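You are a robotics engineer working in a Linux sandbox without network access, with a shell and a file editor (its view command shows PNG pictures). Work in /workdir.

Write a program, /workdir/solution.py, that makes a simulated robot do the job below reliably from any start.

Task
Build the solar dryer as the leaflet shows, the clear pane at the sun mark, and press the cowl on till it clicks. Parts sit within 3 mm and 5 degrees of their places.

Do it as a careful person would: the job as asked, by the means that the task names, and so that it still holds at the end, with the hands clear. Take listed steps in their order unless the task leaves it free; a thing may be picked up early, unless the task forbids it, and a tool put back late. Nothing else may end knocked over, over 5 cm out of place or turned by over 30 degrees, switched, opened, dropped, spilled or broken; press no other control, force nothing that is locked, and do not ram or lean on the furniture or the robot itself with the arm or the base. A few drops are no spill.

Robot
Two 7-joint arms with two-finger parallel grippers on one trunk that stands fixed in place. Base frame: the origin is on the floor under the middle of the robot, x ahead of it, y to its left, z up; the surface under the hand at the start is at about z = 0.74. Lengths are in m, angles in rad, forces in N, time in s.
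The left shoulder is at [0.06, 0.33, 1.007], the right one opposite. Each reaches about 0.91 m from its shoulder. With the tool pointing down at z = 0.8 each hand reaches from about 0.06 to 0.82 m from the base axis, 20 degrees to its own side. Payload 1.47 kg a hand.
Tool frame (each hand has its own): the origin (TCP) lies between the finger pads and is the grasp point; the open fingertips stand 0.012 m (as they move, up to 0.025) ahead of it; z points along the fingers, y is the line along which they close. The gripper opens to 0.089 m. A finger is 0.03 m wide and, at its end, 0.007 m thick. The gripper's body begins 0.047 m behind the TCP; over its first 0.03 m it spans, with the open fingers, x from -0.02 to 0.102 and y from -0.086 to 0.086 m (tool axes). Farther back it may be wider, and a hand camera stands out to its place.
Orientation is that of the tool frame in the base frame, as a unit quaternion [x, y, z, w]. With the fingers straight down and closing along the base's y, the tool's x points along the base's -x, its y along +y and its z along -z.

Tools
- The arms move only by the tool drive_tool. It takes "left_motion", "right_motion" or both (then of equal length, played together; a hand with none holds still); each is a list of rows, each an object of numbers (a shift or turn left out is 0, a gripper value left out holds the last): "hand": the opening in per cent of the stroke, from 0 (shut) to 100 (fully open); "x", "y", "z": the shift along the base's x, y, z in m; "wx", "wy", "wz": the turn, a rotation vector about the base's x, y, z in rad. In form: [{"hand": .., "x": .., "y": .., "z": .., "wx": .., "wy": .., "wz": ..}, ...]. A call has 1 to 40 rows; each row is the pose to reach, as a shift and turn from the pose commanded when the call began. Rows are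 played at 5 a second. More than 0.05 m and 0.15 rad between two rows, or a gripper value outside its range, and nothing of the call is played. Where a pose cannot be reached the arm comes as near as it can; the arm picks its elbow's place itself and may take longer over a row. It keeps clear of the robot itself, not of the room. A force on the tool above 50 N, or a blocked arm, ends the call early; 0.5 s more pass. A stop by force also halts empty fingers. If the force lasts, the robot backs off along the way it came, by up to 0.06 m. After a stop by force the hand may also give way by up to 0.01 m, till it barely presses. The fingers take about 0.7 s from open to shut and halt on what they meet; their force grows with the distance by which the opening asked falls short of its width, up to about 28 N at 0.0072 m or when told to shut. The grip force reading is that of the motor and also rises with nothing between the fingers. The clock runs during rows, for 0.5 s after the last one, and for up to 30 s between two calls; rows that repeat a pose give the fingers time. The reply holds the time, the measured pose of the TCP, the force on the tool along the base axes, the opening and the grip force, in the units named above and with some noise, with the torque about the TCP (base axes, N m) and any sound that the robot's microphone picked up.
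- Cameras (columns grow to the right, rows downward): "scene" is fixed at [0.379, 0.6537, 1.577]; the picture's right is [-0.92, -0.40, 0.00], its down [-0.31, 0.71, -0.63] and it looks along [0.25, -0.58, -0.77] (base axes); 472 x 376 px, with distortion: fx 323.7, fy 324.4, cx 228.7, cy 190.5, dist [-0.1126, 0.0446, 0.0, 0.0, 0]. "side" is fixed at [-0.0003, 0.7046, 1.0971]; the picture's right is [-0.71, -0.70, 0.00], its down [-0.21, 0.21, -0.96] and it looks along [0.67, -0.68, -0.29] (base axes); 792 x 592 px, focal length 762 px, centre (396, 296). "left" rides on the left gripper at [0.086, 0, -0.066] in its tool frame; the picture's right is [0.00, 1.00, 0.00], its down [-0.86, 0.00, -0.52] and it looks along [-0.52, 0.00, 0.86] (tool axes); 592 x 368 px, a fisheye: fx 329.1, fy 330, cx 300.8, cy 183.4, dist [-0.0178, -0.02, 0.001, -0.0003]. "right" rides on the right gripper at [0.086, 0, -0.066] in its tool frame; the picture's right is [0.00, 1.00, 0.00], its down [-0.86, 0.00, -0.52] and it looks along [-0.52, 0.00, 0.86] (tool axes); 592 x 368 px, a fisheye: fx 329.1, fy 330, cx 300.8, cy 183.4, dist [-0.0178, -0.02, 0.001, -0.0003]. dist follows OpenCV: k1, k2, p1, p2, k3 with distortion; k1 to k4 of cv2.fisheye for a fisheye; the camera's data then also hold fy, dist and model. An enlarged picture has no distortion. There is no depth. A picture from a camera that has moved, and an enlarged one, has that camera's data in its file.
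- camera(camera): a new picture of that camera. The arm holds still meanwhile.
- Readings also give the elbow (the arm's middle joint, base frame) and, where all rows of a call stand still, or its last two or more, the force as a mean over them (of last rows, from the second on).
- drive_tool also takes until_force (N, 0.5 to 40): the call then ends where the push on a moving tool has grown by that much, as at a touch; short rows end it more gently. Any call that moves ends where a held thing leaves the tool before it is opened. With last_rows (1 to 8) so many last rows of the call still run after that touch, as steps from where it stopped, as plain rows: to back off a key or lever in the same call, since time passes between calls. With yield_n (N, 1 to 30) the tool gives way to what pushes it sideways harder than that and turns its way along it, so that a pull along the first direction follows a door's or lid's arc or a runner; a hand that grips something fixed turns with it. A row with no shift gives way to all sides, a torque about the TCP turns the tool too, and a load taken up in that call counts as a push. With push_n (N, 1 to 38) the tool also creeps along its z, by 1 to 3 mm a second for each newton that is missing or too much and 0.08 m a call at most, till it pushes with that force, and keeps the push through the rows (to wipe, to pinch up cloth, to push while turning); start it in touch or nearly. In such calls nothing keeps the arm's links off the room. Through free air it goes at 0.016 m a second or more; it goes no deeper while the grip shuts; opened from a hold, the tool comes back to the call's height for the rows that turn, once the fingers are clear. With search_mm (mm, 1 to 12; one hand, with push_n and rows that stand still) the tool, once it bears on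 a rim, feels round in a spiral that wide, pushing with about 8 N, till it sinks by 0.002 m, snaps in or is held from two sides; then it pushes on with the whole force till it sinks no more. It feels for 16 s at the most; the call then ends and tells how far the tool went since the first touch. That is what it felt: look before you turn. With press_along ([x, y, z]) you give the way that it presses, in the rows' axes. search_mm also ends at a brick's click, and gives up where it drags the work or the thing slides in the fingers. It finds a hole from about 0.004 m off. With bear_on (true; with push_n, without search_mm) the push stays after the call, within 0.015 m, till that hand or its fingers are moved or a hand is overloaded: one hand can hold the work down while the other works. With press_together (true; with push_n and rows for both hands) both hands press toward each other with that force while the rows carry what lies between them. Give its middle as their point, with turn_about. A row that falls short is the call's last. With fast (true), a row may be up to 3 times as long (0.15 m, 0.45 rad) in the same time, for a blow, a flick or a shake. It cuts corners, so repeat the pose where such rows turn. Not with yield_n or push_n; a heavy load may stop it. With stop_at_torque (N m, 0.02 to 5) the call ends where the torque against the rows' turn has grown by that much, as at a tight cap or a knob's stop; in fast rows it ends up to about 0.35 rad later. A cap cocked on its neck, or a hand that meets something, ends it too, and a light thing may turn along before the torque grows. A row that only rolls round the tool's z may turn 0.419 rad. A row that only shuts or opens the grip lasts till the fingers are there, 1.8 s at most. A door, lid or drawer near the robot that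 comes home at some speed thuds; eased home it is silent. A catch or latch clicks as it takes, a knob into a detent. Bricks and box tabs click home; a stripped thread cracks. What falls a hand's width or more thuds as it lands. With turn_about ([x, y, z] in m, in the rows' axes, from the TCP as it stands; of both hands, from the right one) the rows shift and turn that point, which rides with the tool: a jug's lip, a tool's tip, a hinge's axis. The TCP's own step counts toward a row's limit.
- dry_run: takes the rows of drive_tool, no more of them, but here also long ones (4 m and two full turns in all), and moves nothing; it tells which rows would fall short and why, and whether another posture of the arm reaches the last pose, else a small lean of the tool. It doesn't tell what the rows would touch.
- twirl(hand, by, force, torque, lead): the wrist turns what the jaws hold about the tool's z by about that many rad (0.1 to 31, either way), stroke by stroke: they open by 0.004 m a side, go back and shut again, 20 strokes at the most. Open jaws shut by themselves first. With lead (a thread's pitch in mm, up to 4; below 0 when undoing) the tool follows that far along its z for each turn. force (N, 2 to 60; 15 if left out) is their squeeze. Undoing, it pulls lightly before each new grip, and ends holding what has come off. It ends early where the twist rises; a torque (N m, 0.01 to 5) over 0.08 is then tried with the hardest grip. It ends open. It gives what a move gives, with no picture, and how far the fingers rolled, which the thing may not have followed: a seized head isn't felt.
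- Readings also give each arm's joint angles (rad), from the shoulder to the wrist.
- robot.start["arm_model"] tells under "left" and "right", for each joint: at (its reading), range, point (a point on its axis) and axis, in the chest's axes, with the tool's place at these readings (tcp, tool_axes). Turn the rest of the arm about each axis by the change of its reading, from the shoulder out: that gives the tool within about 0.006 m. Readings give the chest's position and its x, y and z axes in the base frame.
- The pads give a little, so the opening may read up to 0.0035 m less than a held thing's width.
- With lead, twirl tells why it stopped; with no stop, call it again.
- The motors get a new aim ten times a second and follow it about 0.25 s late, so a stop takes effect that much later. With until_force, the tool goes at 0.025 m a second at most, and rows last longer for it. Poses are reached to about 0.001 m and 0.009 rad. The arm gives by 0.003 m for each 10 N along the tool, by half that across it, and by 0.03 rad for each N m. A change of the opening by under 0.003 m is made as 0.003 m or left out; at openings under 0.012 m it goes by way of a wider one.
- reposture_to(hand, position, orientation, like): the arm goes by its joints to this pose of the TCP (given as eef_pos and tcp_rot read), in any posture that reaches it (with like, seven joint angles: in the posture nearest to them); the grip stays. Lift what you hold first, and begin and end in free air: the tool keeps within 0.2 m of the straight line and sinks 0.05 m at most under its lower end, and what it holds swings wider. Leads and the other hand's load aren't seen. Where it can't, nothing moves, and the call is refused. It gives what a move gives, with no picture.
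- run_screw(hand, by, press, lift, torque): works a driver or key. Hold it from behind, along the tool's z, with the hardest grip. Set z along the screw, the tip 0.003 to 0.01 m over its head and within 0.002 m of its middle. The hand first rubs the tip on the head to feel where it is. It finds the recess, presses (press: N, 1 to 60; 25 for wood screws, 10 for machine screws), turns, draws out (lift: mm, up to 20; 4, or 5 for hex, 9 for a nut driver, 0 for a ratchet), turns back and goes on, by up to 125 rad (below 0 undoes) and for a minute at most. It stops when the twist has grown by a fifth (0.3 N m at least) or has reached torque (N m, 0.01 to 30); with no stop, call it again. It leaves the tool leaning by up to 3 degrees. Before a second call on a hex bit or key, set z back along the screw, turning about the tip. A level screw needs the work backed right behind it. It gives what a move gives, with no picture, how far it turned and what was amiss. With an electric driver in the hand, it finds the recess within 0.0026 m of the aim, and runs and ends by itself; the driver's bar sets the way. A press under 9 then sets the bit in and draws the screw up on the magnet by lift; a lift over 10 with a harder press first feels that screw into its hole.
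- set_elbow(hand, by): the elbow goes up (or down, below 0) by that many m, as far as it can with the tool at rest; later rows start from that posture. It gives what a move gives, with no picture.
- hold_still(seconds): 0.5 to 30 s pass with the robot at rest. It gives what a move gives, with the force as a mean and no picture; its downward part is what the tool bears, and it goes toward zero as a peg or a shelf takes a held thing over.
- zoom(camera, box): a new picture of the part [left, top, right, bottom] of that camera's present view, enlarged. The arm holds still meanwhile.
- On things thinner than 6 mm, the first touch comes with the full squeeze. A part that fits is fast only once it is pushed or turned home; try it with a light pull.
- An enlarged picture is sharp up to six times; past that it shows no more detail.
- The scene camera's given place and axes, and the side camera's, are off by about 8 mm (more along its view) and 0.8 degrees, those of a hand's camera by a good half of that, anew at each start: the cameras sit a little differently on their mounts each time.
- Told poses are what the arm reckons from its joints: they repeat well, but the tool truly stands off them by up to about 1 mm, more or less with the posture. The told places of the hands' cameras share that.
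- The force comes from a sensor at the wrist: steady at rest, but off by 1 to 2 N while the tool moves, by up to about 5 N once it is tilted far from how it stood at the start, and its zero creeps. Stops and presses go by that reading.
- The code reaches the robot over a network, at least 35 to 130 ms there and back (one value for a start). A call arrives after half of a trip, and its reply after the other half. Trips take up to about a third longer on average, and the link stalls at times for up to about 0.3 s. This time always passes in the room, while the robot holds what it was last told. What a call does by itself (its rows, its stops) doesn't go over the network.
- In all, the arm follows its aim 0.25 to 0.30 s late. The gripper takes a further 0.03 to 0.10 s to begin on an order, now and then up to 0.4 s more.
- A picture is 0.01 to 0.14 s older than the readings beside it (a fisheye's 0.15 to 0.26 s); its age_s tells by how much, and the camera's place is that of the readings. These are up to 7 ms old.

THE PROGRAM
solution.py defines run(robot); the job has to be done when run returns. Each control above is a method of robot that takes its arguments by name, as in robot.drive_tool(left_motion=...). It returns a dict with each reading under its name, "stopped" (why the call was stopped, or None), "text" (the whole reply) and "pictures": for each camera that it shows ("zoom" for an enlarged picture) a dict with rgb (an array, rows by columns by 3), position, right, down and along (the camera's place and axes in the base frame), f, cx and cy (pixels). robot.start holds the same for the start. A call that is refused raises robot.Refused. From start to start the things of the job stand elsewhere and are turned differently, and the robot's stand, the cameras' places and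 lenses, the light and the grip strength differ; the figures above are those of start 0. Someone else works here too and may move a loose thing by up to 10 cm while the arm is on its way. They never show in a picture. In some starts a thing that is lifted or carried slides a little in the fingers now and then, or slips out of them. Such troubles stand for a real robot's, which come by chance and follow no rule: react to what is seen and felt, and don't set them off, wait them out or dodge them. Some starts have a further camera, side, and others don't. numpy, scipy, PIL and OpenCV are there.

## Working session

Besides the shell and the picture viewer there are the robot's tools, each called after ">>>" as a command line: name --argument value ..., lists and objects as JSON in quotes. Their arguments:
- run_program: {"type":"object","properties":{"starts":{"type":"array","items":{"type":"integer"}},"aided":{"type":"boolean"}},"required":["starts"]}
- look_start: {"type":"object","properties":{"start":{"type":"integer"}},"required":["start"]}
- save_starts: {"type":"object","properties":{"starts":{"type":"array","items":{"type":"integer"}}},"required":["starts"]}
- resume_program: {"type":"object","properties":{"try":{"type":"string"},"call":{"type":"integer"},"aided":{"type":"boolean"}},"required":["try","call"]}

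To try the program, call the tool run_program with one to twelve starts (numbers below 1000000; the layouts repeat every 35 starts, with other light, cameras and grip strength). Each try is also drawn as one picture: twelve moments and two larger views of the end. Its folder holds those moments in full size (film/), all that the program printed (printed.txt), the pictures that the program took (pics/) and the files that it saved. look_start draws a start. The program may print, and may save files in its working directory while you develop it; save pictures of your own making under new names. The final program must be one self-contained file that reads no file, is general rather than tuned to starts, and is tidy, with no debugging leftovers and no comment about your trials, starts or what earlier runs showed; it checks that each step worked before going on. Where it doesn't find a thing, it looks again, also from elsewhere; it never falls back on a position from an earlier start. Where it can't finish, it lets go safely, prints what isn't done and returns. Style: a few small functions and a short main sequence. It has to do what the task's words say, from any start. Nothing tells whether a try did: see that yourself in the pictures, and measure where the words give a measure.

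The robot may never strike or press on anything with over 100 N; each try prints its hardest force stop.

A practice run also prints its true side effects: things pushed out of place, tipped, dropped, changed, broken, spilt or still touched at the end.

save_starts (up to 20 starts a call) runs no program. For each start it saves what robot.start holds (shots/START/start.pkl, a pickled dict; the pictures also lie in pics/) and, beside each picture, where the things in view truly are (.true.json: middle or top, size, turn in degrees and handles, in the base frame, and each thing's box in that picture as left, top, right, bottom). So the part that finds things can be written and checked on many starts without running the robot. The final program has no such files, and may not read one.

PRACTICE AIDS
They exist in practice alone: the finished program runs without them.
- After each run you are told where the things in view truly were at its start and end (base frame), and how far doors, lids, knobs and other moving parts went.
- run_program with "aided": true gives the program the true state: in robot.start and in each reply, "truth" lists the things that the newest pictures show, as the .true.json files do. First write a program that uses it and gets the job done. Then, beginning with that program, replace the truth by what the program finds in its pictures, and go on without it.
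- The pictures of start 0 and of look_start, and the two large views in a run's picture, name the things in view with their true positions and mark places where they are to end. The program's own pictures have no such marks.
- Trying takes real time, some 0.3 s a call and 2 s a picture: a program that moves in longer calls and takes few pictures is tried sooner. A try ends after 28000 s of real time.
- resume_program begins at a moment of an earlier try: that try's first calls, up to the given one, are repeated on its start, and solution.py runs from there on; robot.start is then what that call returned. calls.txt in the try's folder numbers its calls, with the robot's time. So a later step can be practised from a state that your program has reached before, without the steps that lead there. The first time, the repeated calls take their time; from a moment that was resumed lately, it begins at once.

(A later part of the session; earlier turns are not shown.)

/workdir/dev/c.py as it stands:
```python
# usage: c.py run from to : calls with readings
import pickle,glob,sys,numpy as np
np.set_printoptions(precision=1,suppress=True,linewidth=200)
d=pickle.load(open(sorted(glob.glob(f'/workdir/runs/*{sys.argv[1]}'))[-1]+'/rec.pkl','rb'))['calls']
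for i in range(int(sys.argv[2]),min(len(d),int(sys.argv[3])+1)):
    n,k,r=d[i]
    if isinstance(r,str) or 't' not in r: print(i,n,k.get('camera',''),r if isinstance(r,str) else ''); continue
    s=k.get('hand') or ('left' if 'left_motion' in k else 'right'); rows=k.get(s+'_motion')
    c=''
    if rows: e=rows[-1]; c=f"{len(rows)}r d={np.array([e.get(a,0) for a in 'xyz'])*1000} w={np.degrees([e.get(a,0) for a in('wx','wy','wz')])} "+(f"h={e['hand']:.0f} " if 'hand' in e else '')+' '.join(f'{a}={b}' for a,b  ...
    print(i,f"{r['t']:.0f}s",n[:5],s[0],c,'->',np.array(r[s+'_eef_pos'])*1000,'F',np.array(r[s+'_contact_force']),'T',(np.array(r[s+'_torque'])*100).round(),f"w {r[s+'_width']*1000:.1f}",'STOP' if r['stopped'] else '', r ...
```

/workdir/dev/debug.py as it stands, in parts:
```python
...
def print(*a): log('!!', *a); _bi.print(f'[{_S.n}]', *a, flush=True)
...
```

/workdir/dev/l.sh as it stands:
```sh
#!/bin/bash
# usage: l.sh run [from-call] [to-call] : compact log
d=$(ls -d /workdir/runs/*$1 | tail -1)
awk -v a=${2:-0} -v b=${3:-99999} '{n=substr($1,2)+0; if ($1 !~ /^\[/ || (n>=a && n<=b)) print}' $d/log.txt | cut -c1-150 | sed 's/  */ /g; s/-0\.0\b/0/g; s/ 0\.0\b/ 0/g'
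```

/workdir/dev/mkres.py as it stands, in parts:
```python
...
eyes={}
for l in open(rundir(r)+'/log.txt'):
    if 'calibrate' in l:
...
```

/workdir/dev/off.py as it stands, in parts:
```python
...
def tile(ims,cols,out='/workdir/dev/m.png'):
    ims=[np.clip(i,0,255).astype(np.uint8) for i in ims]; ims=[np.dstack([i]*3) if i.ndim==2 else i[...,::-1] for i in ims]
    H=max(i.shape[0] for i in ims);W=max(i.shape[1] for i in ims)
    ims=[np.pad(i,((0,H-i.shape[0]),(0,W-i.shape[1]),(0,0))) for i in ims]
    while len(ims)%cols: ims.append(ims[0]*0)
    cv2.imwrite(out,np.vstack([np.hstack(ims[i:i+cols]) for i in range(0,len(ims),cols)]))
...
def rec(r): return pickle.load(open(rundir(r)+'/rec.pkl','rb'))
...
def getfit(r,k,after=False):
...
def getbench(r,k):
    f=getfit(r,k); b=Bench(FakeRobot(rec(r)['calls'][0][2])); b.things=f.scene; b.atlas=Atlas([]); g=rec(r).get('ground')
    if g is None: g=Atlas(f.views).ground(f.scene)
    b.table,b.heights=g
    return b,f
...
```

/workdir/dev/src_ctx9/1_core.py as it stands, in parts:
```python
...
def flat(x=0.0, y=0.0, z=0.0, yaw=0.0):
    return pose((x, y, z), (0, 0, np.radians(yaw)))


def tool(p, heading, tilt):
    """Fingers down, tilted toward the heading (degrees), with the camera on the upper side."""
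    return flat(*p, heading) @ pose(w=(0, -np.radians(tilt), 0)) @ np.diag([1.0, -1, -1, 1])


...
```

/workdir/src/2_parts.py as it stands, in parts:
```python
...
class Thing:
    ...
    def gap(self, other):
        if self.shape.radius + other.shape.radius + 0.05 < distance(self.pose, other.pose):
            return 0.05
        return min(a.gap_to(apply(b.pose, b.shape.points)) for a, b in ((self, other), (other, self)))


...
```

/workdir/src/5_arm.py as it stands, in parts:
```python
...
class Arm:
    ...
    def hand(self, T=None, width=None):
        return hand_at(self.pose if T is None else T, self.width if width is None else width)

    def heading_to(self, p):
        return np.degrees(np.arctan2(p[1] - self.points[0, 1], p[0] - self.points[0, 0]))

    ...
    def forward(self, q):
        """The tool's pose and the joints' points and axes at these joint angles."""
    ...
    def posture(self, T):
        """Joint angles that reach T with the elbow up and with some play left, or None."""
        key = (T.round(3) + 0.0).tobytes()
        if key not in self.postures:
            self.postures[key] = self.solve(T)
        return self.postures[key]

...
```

View /workdir/runs/031_start107/film.png

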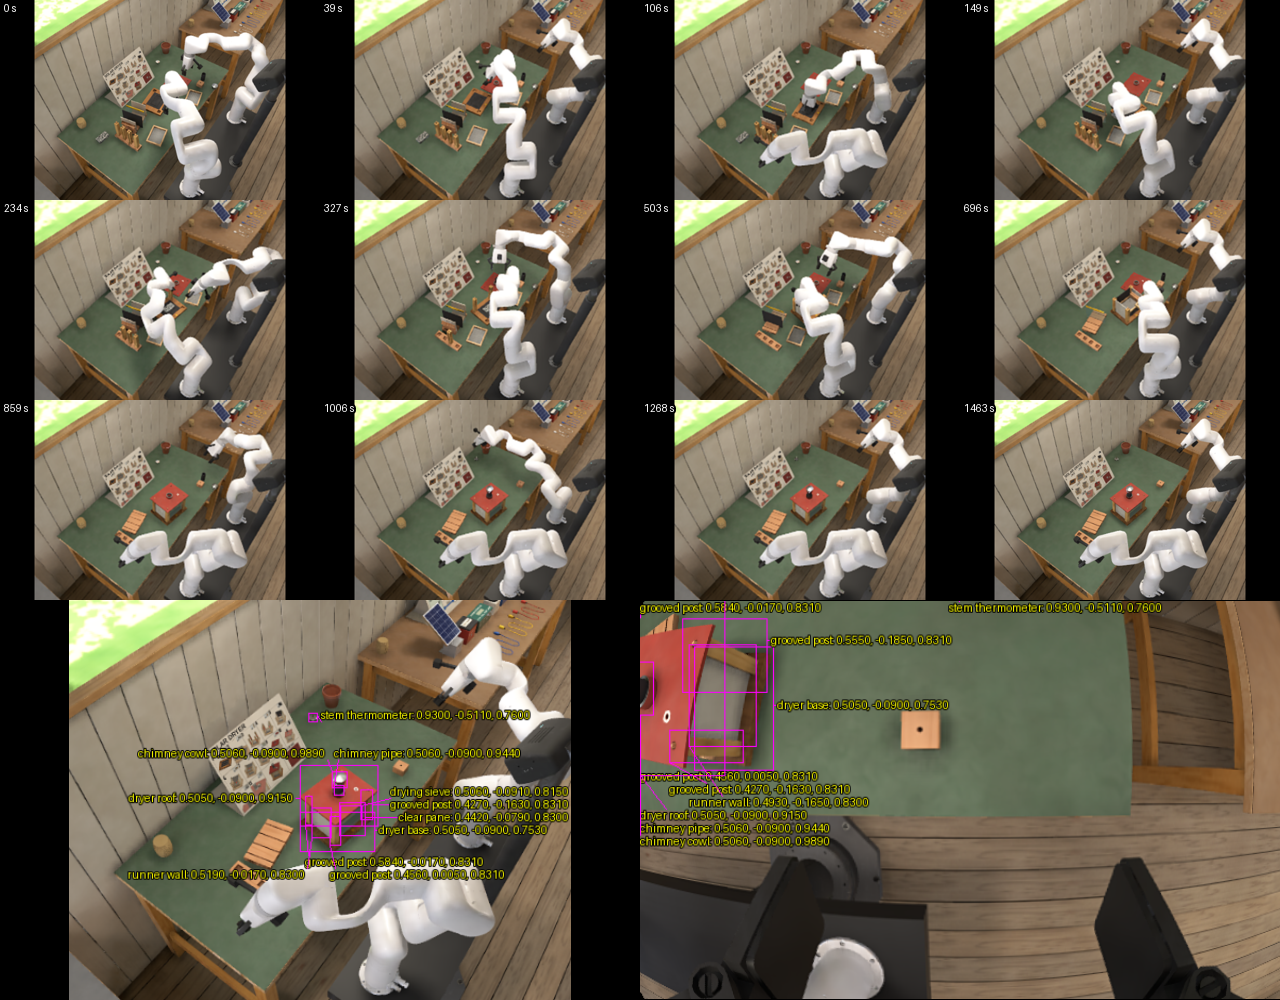

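```bash
cd /workdir && cat src/6_fallen.py dev/off.py
```

```text
# ---------------------------------------------------------------- finding a part that may lie in any way

def unexplained(bench, view, others, tints, points):
    """How well the tints fit where these points are seen, less so where something known shows them.

    Also tells which of the points are in sight."""
    maps, table, tall, uv = colour_maps(view), bench.atlas.grid[bench.table], bench.heights > 0.07, view.project(points)
    known, seen = np.ones((len(tints), *view.image.shape[:2]), np.float32), view.sample(uv, maps["seen"])
    for canvas in known:
        view.paint(canvas, table[apply(inv(view.eye), table)[:, 2] > 0.05], 0)
    for other in sorted(others, key=lambda other: other.middle[2]):
        covered = 0 * known[0]
        for solid in other.shape.opaque:
            for canvas, value in zip([covered, *known], [1, *[float(solid.tint == tint) for tint in tints]]):
                view.paint(canvas, apply(other.pose, solid.points), value)
        in_line = view.sample(uv, covered) > 0.5
        seen[in_line] *= ~other.hides(points[in_line], view.eye[:3, 3], -0.002)
    strange = view.project(np.linspace(0, UP, 40)[:, None] * bench.heights[tall, None] + bench.atlas.grid[tall])
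    known[:, *strange[view.inside(strange, 0)].astype(int).T[::-1]] = 1
    fits = sum(maps[tint] * (1 - 0.65 * cv2.dilate(canvas, np.ones((5, 5)))) for tint, canvas in zip(tints, known))
    return view.sample(uv, np.minimum(fits, 1)), seen


class Traces:
    """How much each voxel over a part of the table looks as if the thing that is sought were there."""

    def __init__(self, bench, views, thing, x=(0.26, 1.02), y=(-0.76, 0.68), voxel=0.008):
        self.shape, self.voxel, self.random = thing.shape, voxel, np.random.default_rng(0)
        axes = [np.arange(*ends, voxel, np.float32) for ends in (x, y, (TABLE, TABLE + 0.25))]
        self.space = np.stack(np.meshgrid(*axes, indexing="ij"), -1)
        others, columns = [other for other in bench.things if other is not thing], np.vstack(self.space)
        logs, count = -0.7, 0.35
        for view in views:
            fits, seen = unexplained(bench, view, others, thing.shape.tints, columns)
            logs, count = logs + seen * np.log(fits + 0.1), count + seen
        volume = np.exp(logs / count) * bench.table[bench.atlas.cells(columns[:, 0])][:, None]
        for other in others:
            near = np.linalg.norm(columns[:, 0, :2] - other.pose[:2, 3], axis=1) < other.shape.radius
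            points = apply(inv(other.pose), columns[near])
            inside = np.any([solid.heights(points).max(-1) < -0.003 for solid in other.shape.solids], axis=0)
            volume[near] = np.where(inside, -0.3, volume[near])
        self.volume = volume.reshape(self.space.shape[:3])
        self.body, self.core = self.points_in(thing.shape.opaque, 80), self.points_in(thing.shape.solids[:1], 30)

    def points_in(self, solids, count):
        area = sum(solid.area for solid in solids)
        return np.vstack([0.92 * self.random.choice(solid.points, round(count * solid.area / area))
                          + 0.08 * solid.points.mean(0) for solid in solids]) - self.shape.middle

    def at(self, points, turns, middles):
        placed = np.einsum("nij,kj->ink", turns.as_matrix(), points) + (middles - self.space[0, 0, 0]).T[..., None]
        return map_coordinates(self.volume, placed / self.voxel, order=1, mode="grid-constant", cval=-0.3)

    def scores(self, turns, middles):
        """High where the thing lies in the traces, low down, and sticks in nothing else."""
        return (self.at(self.body, turns, middles).mean(1) - 2 * (middles[:, 2] - TABLE)
                + np.minimum(self.at(self.core, turns, middles), 0).mean(1))

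    def score(self, T):
        return max(0, self.at(self.body, Rotation.from_matrix([T[:3, :3]]), apply(T, [self.shape.middle])).mean())

    def hunt(self, apart, lever=0.0, count=1500):
        """Lets many copies of the thing settle into the traces. Returns the best poses that lie apart."""
        random, weights = self.random, np.maximum(self.volume.ravel(), 1e-3) ** 6
        turns = Rotation.from_euler("zxz", random.integers([4, 4, 360], size=(count, 3)) * [90, 90, 1], True)
        middles = (random.choice(self.space.reshape(-1, 3), count, p=weights / weights.sum())
                   - turns.apply(random.choice(self.body, count)))
        scores, found = self.scores(turns, middles), []
        for scale in np.geomspace(1, 0.05, 100):
            new_turns = Rotation.from_rotvec(scale * random.normal(size=(count, 3)) * [0.2, 0.2, 0.4]) * turns
            new_middles = middles + scale * random.normal(size=(count, 3)) * [0.02, 0.02, 0.01]
            new = self.scores(new_turns, new_middles)
            better = new > scores
            turns[better], middles[better], scores[better] = new_turns[better], new_middles[better], new[better]
        marks = np.hstack([middles, lever * turns.apply(UP)])
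        for _ in range(5):
            best = scores.argmax()
            found.append(pose(middles[best], turns[best].as_rotvec()) @ pose(-self.shape.middle))
            scores[np.linalg.norm(marks - marks[best], axis=1) < apart] = -9
        return found


def fit_any_way(views, thing, scene, poses, weight=lambda T: 1):
    """Fits the thing from each of the poses, and then turned over in the ways that look alike. Returns the score."""
    shape = thing.shape

    def score(by):
        along = 20 if shape is POST else by
        fitted = fit(views, thing, scene, (by, by, along, by, by, by), thing.pose @ pose(shape.middle))
        above = ramp(apply(thing.pose, shape.points)[:, 2].min() - TABLE, -0.015, -0.002)
        upright = 1 - lean_of(thing.pose) / (900 if shape in (STONE, SIEVE, ROOF) else 9000)
        return fitted * weight(thing.pose) * above * upright

    best = likeliest(thing, poses, lambda: score(6))
    flips = [thing.pose @ turned(shape.middle, (over, 0, 0)) @ flat(yaw=turn)
             for over in ([0] if shape is PIPE else [0, 180])
             for turn in range(0, 360, 360 if shape in ROUND else 360 // max(2, shape.alike))]
    likeliest(thing, flips, lambda: (score(3) - 0.55 * best) * len(all_profiles(views, [thing], scene, np.eye(4), 1)[0]))
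    turn_right_way(views, thing, scene)
    return score(2)


def examine(bench, views, thing):
    """Finds in close pictures how the thing lies near its supposed place. Returns the score."""
    reach, middle = thing.shape.extent + 0.035, thing.shape.middle
    around = [(c - reach, c + reach) for c in apply(thing.pose, thing.shape.bulk)[:2]]
    traces = Traces(bench, views, thing, *around, min(reach / 28, 0.005))
    poses = [*traces.hunt(0.012, 0.03), thing.pose]
    if thing.shape is POST:
        poses += [T @ flat(yaw=np.degrees(np.arctan2(T[2, 1], T[2, 0]))) for T in poses]
    if thing.shape is PANE:
        poses += [poses[0] @ turned(PANE.bulk, (roll, 0, 0)) for roll in range(12, 360, 12)]
    if thing.shape in ROUND:
        poses += [flat(*apply(poses[0], middle), yaw) @ pose(w=(np.radians(lean), 0, 0)) @ pose(-middle)
                  for lean, yaw in [(0, 0), (180, 0), *itertools.product((60, 90, 157), range(0, 360, 30))]]
    if thing.shape is PIPE:
        poses = [T @ END_FOR_END if lean_of(T) > 120 else T for T in poses]
    return fit_any_way(views, thing, bench.things, poses, traces.score)


def stances(seat):
    """The poses that a part can have in a slot. In the stand a post may also lean on the slot's rim."""
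    leans = [14 * flat(yaw=yaw)[:3, 0] for yaw in range(0, 360, 45) if seat.carrier.shape is STAND]
    return [seat.pose] + [raised(seat.pose @ turned(UP * 0.006, lean), 0.003) for lean in leans]


def fit_stance(views, thing, scene, seat):
    def score():
        return fit(views, thing, scene, (3, 3, 3, 3, 3, 3)) * (1 - 0.2 * (angle(seat.pose, thing.pose) > 7))

    return likeliest(thing, stances(seat), score)


def find_loose(bench, views, thing):
    """Finds a part wherever and however it lies. Returns whether it was found."""
    homes = [seat for seat in (thing.origin, thing.seat) if seat and seat.carrier]
    for post in bench.all(POST) if thing.shape is POST else []:
        if post.carrier and post.carrier.shape is STAND:
            fit_stance(views, post, bench.things, post.origin)
    traces, found = Traces(bench, views, thing), []

    def home():
        return next((seat.carrier for seat in homes if distance(seat.pose, thing.pose) < 0.008), None)

    def odds():
        """It is likeliest to be in its slot or its seat, or else near where it was last seen."""
        gone = 0 if thing.last_seen is None else np.linalg.norm((thing.pose - thing.last_seen)[:2, 3])
        return 1.5 if home() else 1 - 0.3 * ramp(gone, 0.2, 0.5)

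    def note(edges):
        found.append(((edges + 0.2) * traces.score(thing.pose) * odds(), thing.pose))

    for thing.pose in [*traces.hunt(0.02 + thing.shape.radius / 4), Atlas(views).search(thing, bench.things, 1)[0][1]]:
        note(fit(views, thing, bench.things, (8,) * 6, pose(thing.middle)))
    for seat in homes:
        note(fit_stance(views, thing, bench.things, seat))
    best, place = 0.2, np.eye(4)
    for _, thing.pose in sorted(found, key=lambda each: -each[0])[:3]:
        bulk = apply(thing.pose, thing.shape.bulk)
        points = bulk + box(1, 1, 0.2) * (thing.shape.extent + 0.015)
        views = list(look_around(bench, bench.nearest_arm(thing), bulk, points, STATIONS[2:5]))
        score = examine(bench, views, thing) * odds() if views else 0
        if score > best:
            best, place = score, level(thing.pose) if thing.stands else thing.pose
        if best > 0.29:
            break
    thing.pose = place
    thing.attach(home())
    return not thing.lost
import pickle,glob,sys,types
src=''.join(open(f).read()+'\n' for f in sorted(glob.glob('/workdir/src/[1-9]_*.py')))
exec(compile(src,'sol','exec'),globals())
np.set_printoptions(precision=2,suppress=True,linewidth=200)
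class FakeRobot:
    def __init__(s,start): s.start=start
def loadrun(f):
    d=pickle.load(open(f,'rb')); r=FakeRobot(d['start'])
    d['arms']={h:Arm(r,h) for h in('left','right')}
    d['S']=[View(p,d['arms'][h]) for h,p in d['survey']]
    d['C']=[View(p,d['arms'][h]) for h,p in d['cal']]
    return d
RUNS=sorted(glob.glob('/workdir/runs/*/data.pkl'))
def tile(ims,cols,out='/workdir/dev/m.png'):
    ims=[np.clip(i,0,255).astype(np.uint8) for i in ims]; ims=[np.dstack([i]*3) if i.ndim==2 else i[...,::-1] for i in ims]
    H=max(i.shape[0] for i in ims);W=max(i.shape[1] for i in ims)
    ims=[np.pad(i,((0,H-i.shape[0]),(0,W-i.shape[1]),(0,0))) for i in ims]
    while len(ims)%cols: ims.append(ims[0]*0)
    cv2.imwrite(out,np.vstack([np.hstack(ims[i:i+cols]) for i in range(0,len(ims),cols)]))
def overlay(view, things, scene=(), scale=1):
    im=np.clip(view.image*(110/view.image.mean())**.7,0,255).astype(np.uint8)
    if scale!=1: im=cv2.resize(im,None,fx=scale,fy=scale,interpolation=cv2.INTER_CUBIC)
    eye=view.eye[:3,3]
    for t in things:
        P=apply(t.pose,t.shape.edges_from(apply(inv(t.pose),eye))[:,:3]); seen=np.ones(len(P),bool)
        for o in {*scene,t,*view.hands}: seen&=~o.hides(P,eye,-0.0003 if o is t else 0.001)
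        for u in (view.project(P[seen])+.5)*scale-.5:
            if abs(u).max()<5000: cv2.circle(im,tuple(int(x) for x in np.round(u*16)),12,(0,255,255),-1,cv2.LINE_AA,4)
    return im
def truths(d,name): return [t for t in d['truth'] if name in t['name']]
def tpose(t): return flat(*t['centre'][:2],t['foot_top_z'][0],t['yaw'])
def calib(arm, views, base):
    marks, start = BASE.corners, base.pose
    seen=[]
    for v in views:
        base.pose=start
        s1=fit([v],base,[base],(20,20,12,.5,.5,4))
        s2=fit([v],base,[base],(3,3,3,2,2,1))
        seen.append((v,v.project(base.corners),s2))
    def res(x):
        T=start@flat(x[6],x[7],0,x[8])
        return np.concatenate([(v.project(apply(T,marks),v.told@pose(x[:3],x[3:6]))-uv).ravel() for v,uv,s in seen]+[x[:6]/0.01])
    r=least_squares(res,np.zeros(9),loss='soft_l1',x_scale='jac'); x=r.x
    arm.eye_error=pose(x[:3],x[3:6]); base.pose=start@flat(x[6],x[7],0,x[8])
def show(T): return np.r_[T[:3,3]*1000,np.degrees(Rotation.from_matrix(T[:3,:3]).as_euler('xyz'))].round(2)
def parfit(views, make, params, T0, others=(), reaches=(14,10,6,4,3,3), free=(3,3,3,1,1,1)):
    """make(**params)->Shape ; per-view pose + shared params"""
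    names=list(params); x=np.r_[[params[k] for k in names],np.zeros(6*len(views))].astype(float); K=len(names)
    x0=x[:K].copy(); sig=np.tile(np.r_[np.array(free[:3])*MM,np.radians(free[3:])],len(views))
    T0=T0 if isinstance(T0,list) else [T0]*len(views)
    def Tv(x,i): y=x[K+6*i:K+6*i+6]; return T0[i]@pose(y[:3],y[3:])
    cache={}
    def sh(x):
        k=tuple(x[:K])
        if k not in cache: cache[k]=make(**dict(zip(names,x[:K])))
        return cache[k]
    def pts(x,i):
        T=Tv(x,i); e=sh(x).edges_from(apply(inv(T0[i]),views[i].eye[:3,3])); return apply(T,e[:,:3]),e[:,3:]@T[:3,:3].T
    for reach in reaches:
        M=[]
        for i,v in enumerate(views):
            P,D=pts(x,i); t=Thing(sh(x),Tv(x,i)); eye=v.eye[:3,3]; uv=v.project(P)
            seen=v.inside(uv)&~t.hides(P,eye,-.0003)
            for o in [*others,*v.hands]: seen&=~o.hides(P,eye,.001)
            al=v.project(P+1e-5*D)-uv; al/=np.linalg.norm(al,axis=1,keepdims=True); ac=al[:,::-1]*[-1,1]
            steps=np.arange(-2*reach-2,2*reach+3)[None,:,None]/2
            strip=np.mean([v.sample((uv+k*al)[:,None]+steps*ac[:,None]) for k in range(-3,4)],0)
            c=np.linalg.norm(strip[:,4:]-strip[:,:-4],axis=2); off=(np.arange(1,c.shape[1]-1)-c.shape[1]//2)/2
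            pk=np.where((c[:,1:-1]>=c[:,:-2])&(c[:,1:-1]>c[:,2:]),np.minimum(c[:,1:-1],40),0)
            b=np.argmax(pk/(1+(off/(reach/2))**2),1); r=np.arange(len(b))
            a_,b_,c_=c[r,b],c[r,b+1],c[r,b+2]; o=off[b]+np.clip((a_-c_)/(a_-2*b_+c_-1e-9),-1,1)/4
            M.append((uv+ac*o[:,None],ac,seen&(pk[r,b]>7)))
        def f(x): return np.concatenate([((v.project(pts(x,i)[0])-q)*n).sum(1)[ok] for i,(v,(q,n,ok)) in enumerate(zip(views,M))]+[x[K:]/sig,(x[:K]-x0)/8])
        r=least_squares(f,x,loss='cauchy',f_scale=max(.4,reach/6),x_scale='jac',max_nfev=15,diff_step=None); x=r.x
    print({k:round(float(v),2) for k,v in zip(names,x)},'med',np.median(abs(r.fun)).round(2),'inl',(abs(r.fun)<1).mean().round(2))
    for i in range(len(views)): print('   ',show(inv(T0[i])@Tv(x,i)))
    return [overlay(v,[Thing(sh(x),Tv(x,i))],others) for i,v in enumerate(views)]
def fixed_line(a,b,pitch=5):
    a,b=np.array(a,float),np.array(b,float); L=np.linalg.norm(b-a); n=10
    return np.hstack([a+(b-a)*((np.arange(n)[:,None]+.75)/(n+.5)),np.tile((b-a)/L,(n,1))])
import json
def loadpic(png,arm):
    j=json.load(open(png[:-4]+'.json')); j['rgb']=cv2.imread(png)[...,::-1].copy(); return View(j,arm)
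def shot(s):
    st=pickle.load(open(f'/workdir/shots/{s}/start.pkl','rb')); r=FakeRobot(st); TT={}
    for c in ['scene','side','left','right']:
        try:
            for x in json.load(open(f'/workdir/shots/{s}/pics/000_{c}.true.json'))['things']: TT[x['name'],tuple(x['centre'])]=x
        except FileNotFoundError: pass
    return {'truth':list(TT.values()),'arms':{h:Arm(r,h) for h in('left','right')},'start':st}
import os
if os.path.exists('/workdir/dev/m.png'): os.remove('/workdir/dev/m.png')
def truth_scene(d):
    S=[]
    for shape,n in((BASE,'dryer base'),(STONE,'heat stone'),(SIEVE,'drying sieve'),(ROOF,'dryer roof'),(PIPE,'chimney pipe'),(COWL,'chimney cowl'),(THERMOMETER,'stem thermo')):
        S+=[Thing(shape,tpose(t)) for t in truths(d,n)]
    P=sorted(truths(d,'post'),key=lambda t:t['centre'][0]); c=np.mean([t['centre'] for t in P],0)
    st=Thing(STAND,flat(c[0],c[1],TABLE,P[2]['yaw'])); S+=[st]+[Thing(s,l,st) for s,l in STAND_SLOTS]
    pn=truths(d,'clear')[0]; rk=Thing(RACK,flat(*pn['centre'][:2],TABLE,pn['yaw'])@flat(0,.026)); S+=[rk]+[Thing(s,l,rk) for s,l in RACK_SLOTS]
    return S
def vtcp(v): return v.told@inv(v.arm.mount)
SH={v.name:v for v in list(globals().values()) if isinstance(v,Shape)}
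def rundir(r):
    return r if '/' in str(r) else sorted(glob.glob(f'/workdir/runs/*{r}'))[-1]
import functools as _ft
@_ft.cache
def rec(r): return pickle.load(open(rundir(r)+'/rec.pkl','rb'))
def picfiles(r): return sorted([f for f in glob.glob(rundir(r)+'/pics/*.png') if '/000_' not in f],key=lambda f:int(f.split('/')[-1].split('_')[0]))
def getfit(r,k,after=False):
    f=rec(r)['fits'][k]; views=[]
    for v in f['views']:
        rgb=cv2.imread(picfiles(r)[v['n']-1])[...,::-1]
        V=View(dict(v['lens'],rgb=rgb),SimpleNamespace(eye_error=np.eye(4),side=v['side'])); V.told=v['eye']; V.n=v['n']
        V.hands=[Thing(hand_shape(w),T) for T,_,w in v['hands']]; views.append(V)
    ts=[Thing(SH[n],T.copy()) for n,T,c in f['scene']]
    for t,(n,T,c) in zip(ts,f['scene']):
        if c is not None: t.attach(ts[c])
    th=ts[f['thing']]
    if after: th.pose=f['result']
    return SimpleNamespace(views=views,thing=th,scene=ts,spread=f['spread'],about=f['about'],riders=f['riders'],score=f['score'],result=f['result'],n=f['n'])
def fitpics(r,k,scale=1,after=True,all=False):
    f=getfit(r,k,after); T=f.scene if all else [t for t in f.scene if t is f.thing or f.riders and t.rides_on(f.thing)]
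    return [overlay(v,T,f.scene,scale) for v in f.views]
def getbench(r,k):
    f=getfit(r,k); b=Bench(FakeRobot(rec(r)['calls'][0][2])); b.things=f.scene; b.atlas=Atlas([]); g=rec(r).get('ground')
    if g is None: g=Atlas(f.views).ground(f.scene)
    b.table,b.heights=g
    return b,f
def crop(view,thing,scene,half=70,scale=2,over=True):
    im=overlay(view,[thing] if over else [],scene,scale); c=view.project(thing.middle[None])[0]*scale
    return cv2.getRectSubPix(im,(2*half*scale,2*half*scale),tuple(float(x) for x in c))
def bestview(views,thing):
    return min(views,key=lambda v:np.linalg.norm(v.project(thing.middle[None])[0]-[296,150]))
```

```bash
cd /workdir && dev/l.sh 031_start107 535 592 | grep -v "plan None" | head -60; python dev/c.py 031_start107 545 565 | cut -c1-200; dev/l.sh 031_start107 0 60 | head -40
```

```text
[538 955s] IN cowl True rel goal 0.4 0.1 0.5 -0.1 0.2 -0.3 F [-0.3 0.4 0.8] calls 6
[546 973s] TEXT heard: snap
[548 976s] PRESS True
[549 979s] MOUNT thermometer
[549 979s] plan thermometer right cost 2.93 pick [ 875. -464. 799.] hd 15 tilt 42 put [ 460. -142. 940.] hd -25
[554 986s] fit#384 thermometer + r 0.59 d= -2.3 0.6 0 0 0 0.7
[554 986s] fit#385 thermometer + r 0.71 d= 0 -0.2 0 0 0 -0.1
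[554 986s] plan thermometer right cost 0.91 pick [ 874. -460. 799.] hd -19 tilt 34 put [ 465. -149. 940.] hd 80
[556 990s] fit#386 thermometer + r 0.76 d= 0.2 -0.3 0 0 0 0.1
[556 990s] fit#387 thermometer + r 0.76 d= 0 0 0 0 0 0
[556 990s] plan thermometer right cost 0.76 pick [ 874. -460. 799.] hd -19 tilt 34 put [ 465. -149. 940.] hd 80
[559 994s] fit#388 thermometer + r 0.88 d= 0.4 -0.2 0 0 0 0.1
[559 994s] fit#389 thermometer + r 0.87 d= 0 0 0 0 0 0
[564 1005s] !! Trying again: the thermometer was not gripped.
[569 1012s] fit#390 base + r 0.57 d= -0.1 -0.1 0 0 0 0.1
[569 1012s] fit#391 base + r 0.55 d= -0.2 0 0 0 0 0.2
[584 1034s] fit#398.. best thermometer 0.19 d= -338.8 162.8 178.9 -5.1 -3.3 -99.2
[590 1050s] fit#399.. best thermometer 0.33 d= 15.7 9.0 -1.8 -12.7 15.6 162.7
[590 1050s] fit#443.. best thermometer 47.09 d= 0.1 0 0.4 -0.1 0 0
[590 1050s] fit#445 thermometer rrr 0.48 d= 0.1 0 0.1 -0.1 -0.1 0
[590 1050s] examine#399 thermometer 0.33 from [ 932. -516. 748.] to [ 931. -511. 753.] lean 180
[590 1050s] FOUND thermometer True [ 931. -511. 769.] lean 180 yaw -0 truth [ 930. -511. 760.] tilt 180 yaw -68.0
[590 1050s] MOUNT thermometer
[590 1050s] plan thermometer None
[590 1050s] !! Trying again: the thermometer is out of reach.
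545 969s drive r 10r d=[0. 0. 0.] w=[0. 0. 0.] push_n=12 yield_n=2 -> [ 506.5  -89.4 1032.6] F [-1.  -0.3 13.1] T [-12.  13.   1.] w 14.9  
546 973s drive r 10r d=[0. 0. 0.] w=[0. 0. 0.] push_n=20 yield_n=2 -> [ 506.5  -89.6 1031.1] F [-1.7  0.2 17.7] T [-13.  10.  -4.] w 19.7  
547 974s drive r 3r d=[ 0.  0. 12.] w=[0. 0. 0.] h=31  -> [ 504.8  -91.2 1031.4] F [0.2 0.8 0.2] T [-13.   2.   2.] w 27.5  
548 976s drive r 5r d=[ 0.  0. 70.] w=[0. 0. 0.]  -> [ 505.2  -91.5 1101.2] F [0.3 0.7 0.2] T [-12.   3.   2.] w 27.5  
549 979s repos l  -> [ 349.7  520.  1150.6] F [0.9 0.5 0.1] T [-7. 10. -4.] w 88.8  
550 982s drive r 3r d=[  0.    0.  118.6] w=[0. 0. 0.]  -> [ 505.3  -89.9 1219.6] F [0.2 0.8 0.2] T [-13.   2.   1.] w 27.5  
551 983s drive r 3r d=[0. 0. 0.] w=[0. 0. 0.] h=100  -> [ 505.2  -90.4 1219.7] F [0.1 0.8 0.3] T [-12.   2.   1.] w 88.8  
552 986s repos r  -> [ 875.  -464.3 1027.2] F [ 0.1  1.7 -0.9] T [-19.  -8. -17.] w 88.8  
553 986s drive r 2r d=[  0.   0. -48.] w=[0. 0. 0.]  -> [ 874.9 -464.2  980.8] F [ 0.1  2.  -0.4] T [-21.  -4. -18.] w 88.8  
554 zoom right 
555 990s repos r  -> [ 874.5 -460.1  980.4] F [ 0.7  1.8 -0.9] T [-25.   1. -15.] w 88.8  
556 zoom right 
557 992s drive r 1r d=[-0.1  0.4  0. ] w=[0.  0.  0.1] h=65  -> [ 874.4 -460.5  979.9] F [ 0.6  2.  -0.9] T [-26.   0. -16.] w 58.1  
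558 994s drive r 7r d=[   0.     0.  -120.7] w=[0. 0. 0.]  -> [ 874.5 -459.7  859.1] F [ 0.5  1.9 -0.9] T [-26.  -1. -16.] w 58.1  
559 zoom right 
560 998s drive r 13r d=[ -0.3   0.3 -60. ] w=[0.  0.  0.2] until_force=7 -> [ 874.1 -459.6  798.9] F [ 0.5  1.7 -1. ] T [-24.  -2. -15.] w 58.1  
561 1000s drive r 5r d=[0. 0. 0.] w=[0. 0. 0.] h=0  -> [ 874.3 -459.5  799.4] F [ 0.4  2.  -1.1] T [-28.  -5. -16.] w 0.0  
562 1002s drive r 3r d=[0. 0. 0.] w=[0. 0. 0.] h=65  -> [ 874.3 -459.4  799.5] F [ 0.5  2.  -1.1] T [-27.  -4. -16.] w 58.1  
563 1004s drive r 5r d=[ 0.  0. 40.] w=[0. 0. 0.]  -> [ 874.4 -459.5  838.7] F [ 0.7  2.1 -1.1] T [-29.  -1. -17.] w 58.1  
564 1005s drive r 2r d=[ 0.  0. 70.] w=[0. 0. 0.]  -> [ 873.7 -459.7  908.3] F [ 0.7  2.  -1.6] T [-28.  -3. -16.] w 58.1  
565 1006s drive r 2r d=[ 0.   0.  70.7] w=[0. 0. 0.]  -> [ 874.2 -459.9  979.6] F [ 0.7  2.  -1.3] T [-28.  -2. -16.] w 58.1  
[15 22s] spot base 0.36 631.2 -100.8 740.0 0 0 97.4 moved 978
[28 45s] calibrate left True -1.2 0.6 -4.7 -0.1 0 0 | base 629.3 -103.5 740.0 0 0 -82.4
[41 64s] calibrate right True 0.6 7.1 9.7 0.6 0.5 -0.3 | base 629.3 -103.6 740.0 0 0 -82.3
[41 64s] spot roof 0.46 611.2 -356.1 740.0 0 0 92.7 moved 1024
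[41 64s] spot rack 0.40 650.6 146.4 740.0 0 0 12.3 moved 996
[41 64s] spot stand 0.48 585.6 300.2 740.0 0 0 -0.1 moved 990
[41 64s] spot sieve 0.68 445.3 146.9 740.0 0 0 104.4 moved 876
[41 64s] spot sieve 0.58 414.8 -308.6 740.0 0 0 104.3 moved 903
[41 64s] spot stone 0.48 752.2 387.5 740.0 0 0 84.9 moved 1124
[41 64s] spot cowl 0.49 328.1 -508.8 740.0 0 0 0 moved 956
[41 64s] spot pipe 0.58 455.5 -536.9 740.0 0 0 0 moved 1021
[41 64s] spot thermometer 0.33 881.0 -462.2 740.0 0 0 0 moved 1240
[41 64s] site 505.0 -90.0 740.0 0 0 -100.0 []
[41 64s] plan table right cost 0.17 pick [ 629. -104. 785.] hd 98 tilt 0 put [505. -90. 785.] hd 80
[43 86s] fit#54 base + r 0.94 d= -0.5 -0.3 0 0 0 0
[43 86s] fit#55 base + r 0.94 d= 0 0 0 0 0 0
[43 86s] plan table right cost 0.02 pick [ 629. -103. 785.] hd 98 tilt 0 put [505. -90. 785.] hd 80
[46 91s] fit#56 base + r 0.92 d= 0.5 0.1 0 0 0 0
[46 91s] fit#57 base + r 0.92 d= 0 0 0 0 0 0
[50 100s] took, width 0.0599
[58 114s] fit#58 base + r 0.92 d= -0.2 -0.4 0 0 0 0.1
[58 114s] fit#59 base + r 0.92 d= 0 0 0 0 0 0
[58 114s] site 504.9 -90.1 740.0 0 0 -99.7 []
[58 114s] MOUNT stone
[58 114s] plan stone left cost 0.32 pick [752. 387. 770.] hd -95 tilt 0 put [505. -90. 792.] hd -100
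```

```bash
cd /workdir && python - <<'E'
exec(open('/workdir/dev/off.py').read())
ims=[]
for r,k in (('031_start107',384),('031_start107',388)):
    f=getfit(r,k,True); v=f.views[0]; ims.append(cv2.resize(v.image,(420,420)))
f=getfit('031_start107',445,True)
ims.append(cv2.resize(f.views[1].image,(420,420)))
for r in ('031_start106','031_start108','031_start111'):
    F=rec(r)['fits']; ks=[k for k,f in enumerate(F) if f['scene'][f['thing']][0]=='thermometer' and len(f['views'])==1]
    ims.append(cv2.resize(getfit(r,ks[0],True).views[0].image,(420,420)))
tile(ims,3)
E
ls runs/031_start107/film
```

```text
00_0s.png
01_39s.png
02_106s.png
03_149s.png
04_234s.png
05_327s.png
06_503s.png
07_696s.png
08_859s.png
09_1006s.png
10_1268s.png
11_1463s.png
```

View /workdir/dev/m.png

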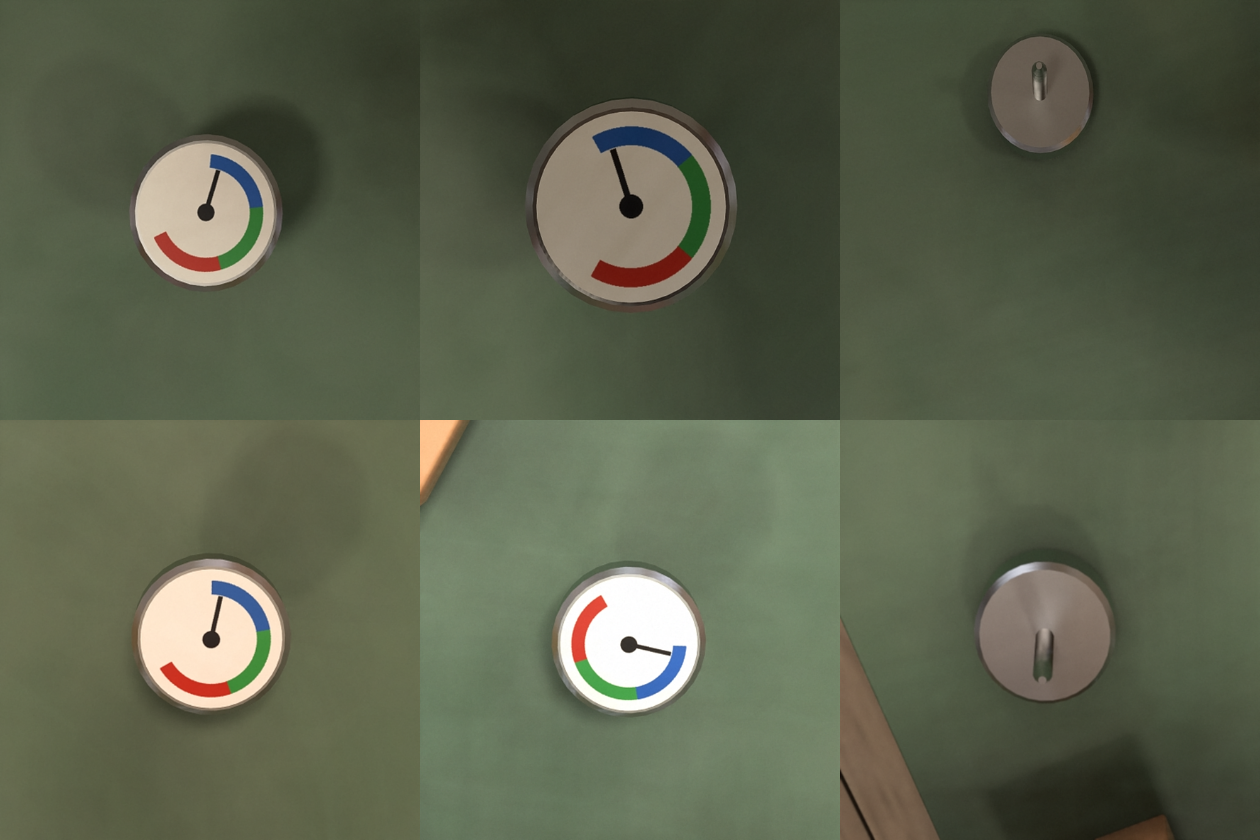

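```bash
cd /workdir && python - <<'E'
exec(open('/workdir/dev/off.py').read())
b,f=getbench('031_start107',445)
arm=b.arms[1]
print(arm.limits.T)
for q3 in (1.15,0.9,0.68,0.6,0.5,0.4,0.3,0.2,0.1,0):
    q=np.array([0,0.8,0,q3,0,1,0.]); T,P,A=arm.forward(q); w=T[:3,3]-0.247*T[:3,2]
    print(q3,np.linalg.norm(w-arm.points[0]).round(3),np.linalg.norm(P[5]-P[1]).round(3),P[1],P[0])
th=f.thing; th.pose=f.result
for tilt in (35,50,55,60,65,70,75):
    for x in np.arange(0.86,1.0,0.005):
        p=np.array([x,-0.511,0.775]); T=tool(p,arm.heading_to(p),tilt)@flat(z=-0.018)
        q=arm.posture(T)
        if q is None: break
        last=x,q
    print(tilt,last, b.gap(arm.hand(T,0.025),[th]))
E
```

```text
[[-3.05 -2.02 -3.05 -0.05 -3.05 -1.66 -3.05]
 [ 3.05  2.06  3.05  3.16  3.05  3.11  3.05]]
1.15 0.68 0.604 [ 0.06 -0.33  1.01] [ 0.06 -0.33  1.01]
0.9 0.704 0.629 [ 0.06 -0.33  1.01] [ 0.06 -0.33  1.01]
0.68 0.717 0.642 [ 0.06 -0.33  1.01] [ 0.06 -0.33  1.01]
0.6 0.719 0.646 [ 0.06 -0.33  1.01] [ 0.06 -0.33  1.01]
0.5 0.721 0.648 [ 0.06 -0.33  1.01] [ 0.06 -0.33  1.01]
0.4 0.721 0.649 [ 0.06 -0.33  1.01] [ 0.06 -0.33  1.01]
0.3 0.719 0.648 [ 0.06 -0.33  1.01] [ 0.06 -0.33  1.01]
0.2 0.715 0.646 [ 0.06 -0.33  1.01] [ 0.06 -0.33  1.01]
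0.1 0.71 0.642 [ 0.06 -0.33  1.01] [ 0.06 -0.33  1.01]
0 0.702 0.636 [ 0.06 -0.33  1.01] [ 0.06 -0.33  1.01]
35 (np.float64(0.89), array([-0.21,  1.29,  0.  ,  0.76, -0.  ,  0.48,  0.  ])) 0.05
50 (np.float64(0.89), array([-0.21,  1.29,  0.  ,  0.76, -0.  ,  0.48,  0.  ])) 0.05
55 (np.float64(0.89), array([-0.21,  1.29,  0.  ,  0.76, -0.  ,  0.48,  0.  ])) 0.05
60 (np.float64(0.89), array([-0.21,  1.29,  0.  ,  0.76, -0.  ,  0.48,  0.  ])) 0.05
65 (np.float64(0.89), array([-0.21,  1.29,  0.  ,  0.76, -0.  ,  0.48,  0.  ])) 0.05
70 (np.float64(0.89), array([-0.21,  1.29,  0.  ,  0.76, -0.  ,  0.48,  0.  ])) 0.05
75 (np.float64(0.89), array([-0.21,  1.29,  0.  ,  0.76, -0.  ,  0.48,  0.  ])) 0.05
```

```bash
cd /workdir && for d in runs/0[12]*_start* runs/03*_start*; do [ -f $d/log.txt ] && grep -H "not gripped\|has moved" $d/log.txt | sed 's/runs\///; s/\/log.txt//' | cut -c1-100; done | tail -50; echo; for d in runs/02[0-9]*_start* runs/03*_start*; do [ -f $d/log.txt ] && grep "plan thermometer" $d/log.txt | grep -v None | tail -1 | grep -o "tilt [0-9]*"; done | sort | uniq -c
```

```text
015_start0:[53 106s] !! Trying again: the sieve was not gripped.
016_start10:[73 129s] !! Trying again: the stone was not gripped.
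016_start4:[53 99s] !! Trying again: the stone was not gripped.
018_start12:[284 459s] !! Trying again: the post has moved.
018_start2:[555 985s] !! Trying again: the thermometer has moved.
018_start2:[566 1003s] !! Trying again: the thermometer has moved.
018_start3:[106 193s] !! Trying again: the stone has moved.
018_start6:[602 1060s] !! Trying again: the thermometer has moved.
018_start6:[634 1112s] !! Trying again: the thermometer was not gripped.
018_start6:[666 1166s] !! Stopped: the thermometer was not gripped. Not done: thermometer.
018_start8:[255 442s] !! Trying again: the post was not gripped.
018_start8:[283 482s] !! Stopped: the post was not gripped. Not done: post, post, right runner wall,
018_start9:[218 398s] !! Trying again: the post has moved.
020_start1:[471 833s] !! Trying again: the cowl has moved.
021_start13:[89 169s] !! Trying again: the base was not gripped.
021_start14:[72 151s] !! Trying again: the stone has moved.
021_start17:[669 1263s] !! Trying again: the thermometer was not gripped.
021_start19:[894 1663s] !! Trying again: the thermometer has moved.
022_start8:[92 191s] !! Trying again: the base was not gripped.
023_start17:[54 108s] !! Trying again: the base was not gripped.
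023_start19:[368 624s] !! Trying again: the sieve was not gripped.
025_start50:[50 103s] !! Trying again: the sieve was not gripped.
025_start52:[1078 1741s] !! Trying again: the thermometer was not gripped.
025_start53:[51 106s] !! Trying again: the sieve was not gripped.
026_start73:[607 1050s] !! Trying again: the thermometer was not gripped.
026_start81:[428 748s] !! Trying again: the sieve was not gripped.
027_start75:[702 1316s] !! Trying again: the cowl has moved.
030_start105:[379 663s] !! Trying again: the sieve was not gripped.
030_start86:[359 629s] !! Trying again: the sieve was not gripped.
030_start87:[349 587s] !! Trying again: the black panel was not gripped.
030_start87:[383 653s] !! Trying again: the black panel was not gripped.
030_start87:[417 718s] !! Trying again: the black panel was not gripped.
031_start107:[564 1005s] !! Trying again: the thermometer was not gripped.
031_start111:[100 198s] !! Trying again: the base was not gripped.

      2 tilt 0
      1 tilt 10
      1 tilt 15
     35 tilt 18
      7 tilt 25
      5 tilt 26
      3 tilt 34
      1 tilt 40
      7 tilt 42
      1 tilt 44
      1 tilt 50
      1 tilt 90
```

```bash
cd /workdir && for x in "021_start17 669" "025_start52 1078" "026_start73 607" "031_start111 100" "026_start81 428"; do set -- $x; echo == $1; dev/l.sh $1 $(($2-14)) $(($2+32)) | grep "plan \|FOUND\|!!" | grep -v None | cut -c1-130 | head -7;  python dev/c.py $1 $(($2-5)) $(($2-2)) | cut -c1-170; done
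```

```text
== 021_start17
[659 1232s] FOUND thermometer True [ 825. -438. 759.] lean 89 yaw -95 truth [ 853. -440. 759.] tilt 90 yaw -95.0
[669 1263s] !! Trying again: the thermometer was not gripped.
[694 1310s] FOUND thermometer True [ 827. -438. 757.] lean 90 yaw -95 truth [ 853. -440. 759.] tilt 90 yaw -95.0
[696 1326s] !! Trying again: the thermometer is out of reach.
664 zoom right 
665 1257s drive r 13r d=[ -1.5   6.7 -59.6] w=[0.  0.  0.5] until_force=7 -> [ 799.6 -436.5  774.1] F [0.1 0.  0.3] T [-4. -1.  0.] w 24.8  
666 1259s drive r 5r d=[0. 0. 0.] w=[0. 0. 0.] h=0  -> [ 800.  -437.6  774. ] F [0.2 0.  0.2] T [-4.  0.  0.] w 0.0  
667 1260s drive r 3r d=[0. 0. 0.] w=[0. 0. 0.] h=28  -> [ 800.1 -437.6  774. ] F [0.4 0.1 0.2] T [-5.  3.  0.] w 24.8  
== 025_start52
[1069 1665s] FOUND thermometer True [ 521. -137. 750.] lean 57 yaw 8 truth [ 522. -137. 752.] tilt 58 yaw 8.0
[1078 1741s] !! Trying again: the thermometer was not gripped.
1073 1735s drive r 7r d=[   0.    0. -148.] w=[0. 0. 0.]  -> [ 529.6 -138.2  832. ] F [-0.5  0.1 -0.7] T [-6. -7. -6.] w 57.9  
1074 zoom right 
1075 1737s drive r 13r d=[ -4.4   5.8 -59.7] w=[-0.   0.   0.8] until_force=7 -> [ 527.7 -137.8  814.3] F [-0.9 -2.5 -1. ] T [ 2. -1.  6.] w 57.9 STOP 
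1076 1739s drive r 3r d=[0. 0. 0.] w=[0. 0. 0.] h=65  -> [ 527.7 -137.7  814.3] F [-0.7 -2.9 -0.8] T [ 3. -2.  8.] w 57.9  
== 026_start73
[594 1021s] plan thermometer right cost 0.54 pick [ 578. -389. 798.] hd 120 tilt 18 put [459. -30. 940.] hd 30
[597 1028s] plan thermometer right cost 0.38 pick [ 577. -390. 798.] hd -61 tilt 18 put [459. -30. 940.] hd 30
[599 1035s] plan thermometer right cost 0.23 pick [ 577. -389. 798.] hd -61 tilt 18 put [459. -30. 940.] hd 30
[607 1050s] !! Trying again: the thermometer was not gripped.
602 zoom right 
603 1044s drive r 13r d=[ -0.3   0.5 -60. ] w=[0. 0. 0.] until_force=7 -> [ 577.5 -389.3  797.9] F [ 0.2 -0.2  0.2] T [ 3.  3. -6.] w 58.0  
604 1046s drive r 5r d=[0. 0. 0.] w=[0. 0. 0.] h=0  -> [ 577.5 -389.2  798. ] F [ 0.2 -0.2  0.3] T [ 2.  4. -5.] w 0.0  
605 1047s drive r 3r d=[0. 0. 0.] w=[0. 0. 0.] h=65  -> [ 577.5 -389.2  798. ] F [ 0.2 -0.2  0.3] T [ 3.  4. -5.] w 58.0  
== 031_start111
[90 180s] plan table right cost 0.11 pick [696. -41. 785.] hd 89 tilt 0 put [565. -45. 785.] hd 90
[100 198s] !! Trying again: the base was not gripped.
[107 205s] plan table right cost 0.15 pick [637. -32. 785.] hd 89 tilt 0 put [565. -45. 785.] hd 90
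[109 209s] plan table right cost 0.00 pick [637. -31. 785.] hd 89 tilt 0 put [565. -45. 785.] hd 90
[124 232s] plan stone left cost 0.25 pick [759. 474. 772.] hd -12 tilt 10 put [566. -42. 795.] hd -90
[129 242s] plan stone left cost 0.10 pick [758. 474. 772.] hd -12 tilt 10 put [566. -42. 795.] hd -90
95 190s drive r 8r d=[ 0.  0. -7.] w=[0. 0. 0.] until_force=4 -> [696.2 -41.3 781.6] F [-0.1 -0.1  0.9] T [ 0.  6. -1.] w 68.0 STOP 
96 190s drive r 1r d=[0.  0.  2.6] w=[0. 0. 0.]  -> [696.  -41.2 783.6] F [ 0.1 -0.1  0.1] T [ 1.  2. -1.] w 67.6  
97 193s drive r 5r d=[0. 0. 0.] w=[0. 0. 0.] h=0  -> [697.  -41.  786.9] F [-0.5 -0.6  5.2] T [-7.  1. -1.] w 0.0  
98 195s drive r 3r d=[0. 0. 0.] w=[0. 0. 0.] h=77  -> [697.3 -41.1 786.9] F [ 0.  -0.1 -0.1] T [2. 0. 0.] w 68.4  
== 026_start81
[415 726s] plan upper sieve right cost 0.39 pick [ 612. -571. 771.] hd -27 tilt 0 put [454. -75. 881.] hd 90
[420 734s] plan upper sieve right cost 0.24 pick [ 612. -571. 771.] hd -28 tilt 0 put [454. -75. 881.] hd 90
[428 748s] !! Trying again: the sieve was not gripped.
[454 792s] FOUND sieve True [ 576. -695. 749.] lean 0 yaw -28 truth [ 577. -695. 749.] tilt 0 yaw -28.0
[454 792s] plan upper sieve right cost 0.39 pick [ 613. -656. 771.] hd -28 tilt 0 put [453. -75. 881.] hd 89
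[456 799s] plan upper sieve right cost 0.24 pick [ 613. -657. 771.] hd -28 tilt 0 put [453. -75. 881.] hd 89
423 zoom right 
424 741s drive r 13r d=[  0.1  -0.3 -60. ] w=[ 0. -0. -0.] until_force=7 -> [ 612.4 -571.6  770.8] F [ 0.4 -0.2  0.5] T [1. 5. 2.] w 27.5  
425 743s drive r 5r d=[0. 0. 0.] w=[0. 0. 0.] h=0  -> [ 612.3 -571.6  770.9] F [ 0.2 -0.3  0.4] T [1. 3. 2.] w 0.0  
426 745s drive r 3r d=[0. 0. 0.] w=[0. 0. 0.] h=31  -> [ 612.3 -571.6  770.9] F [ 0.4 -0.2  0.4] T [1. 5. 2.] w 28.1  
```

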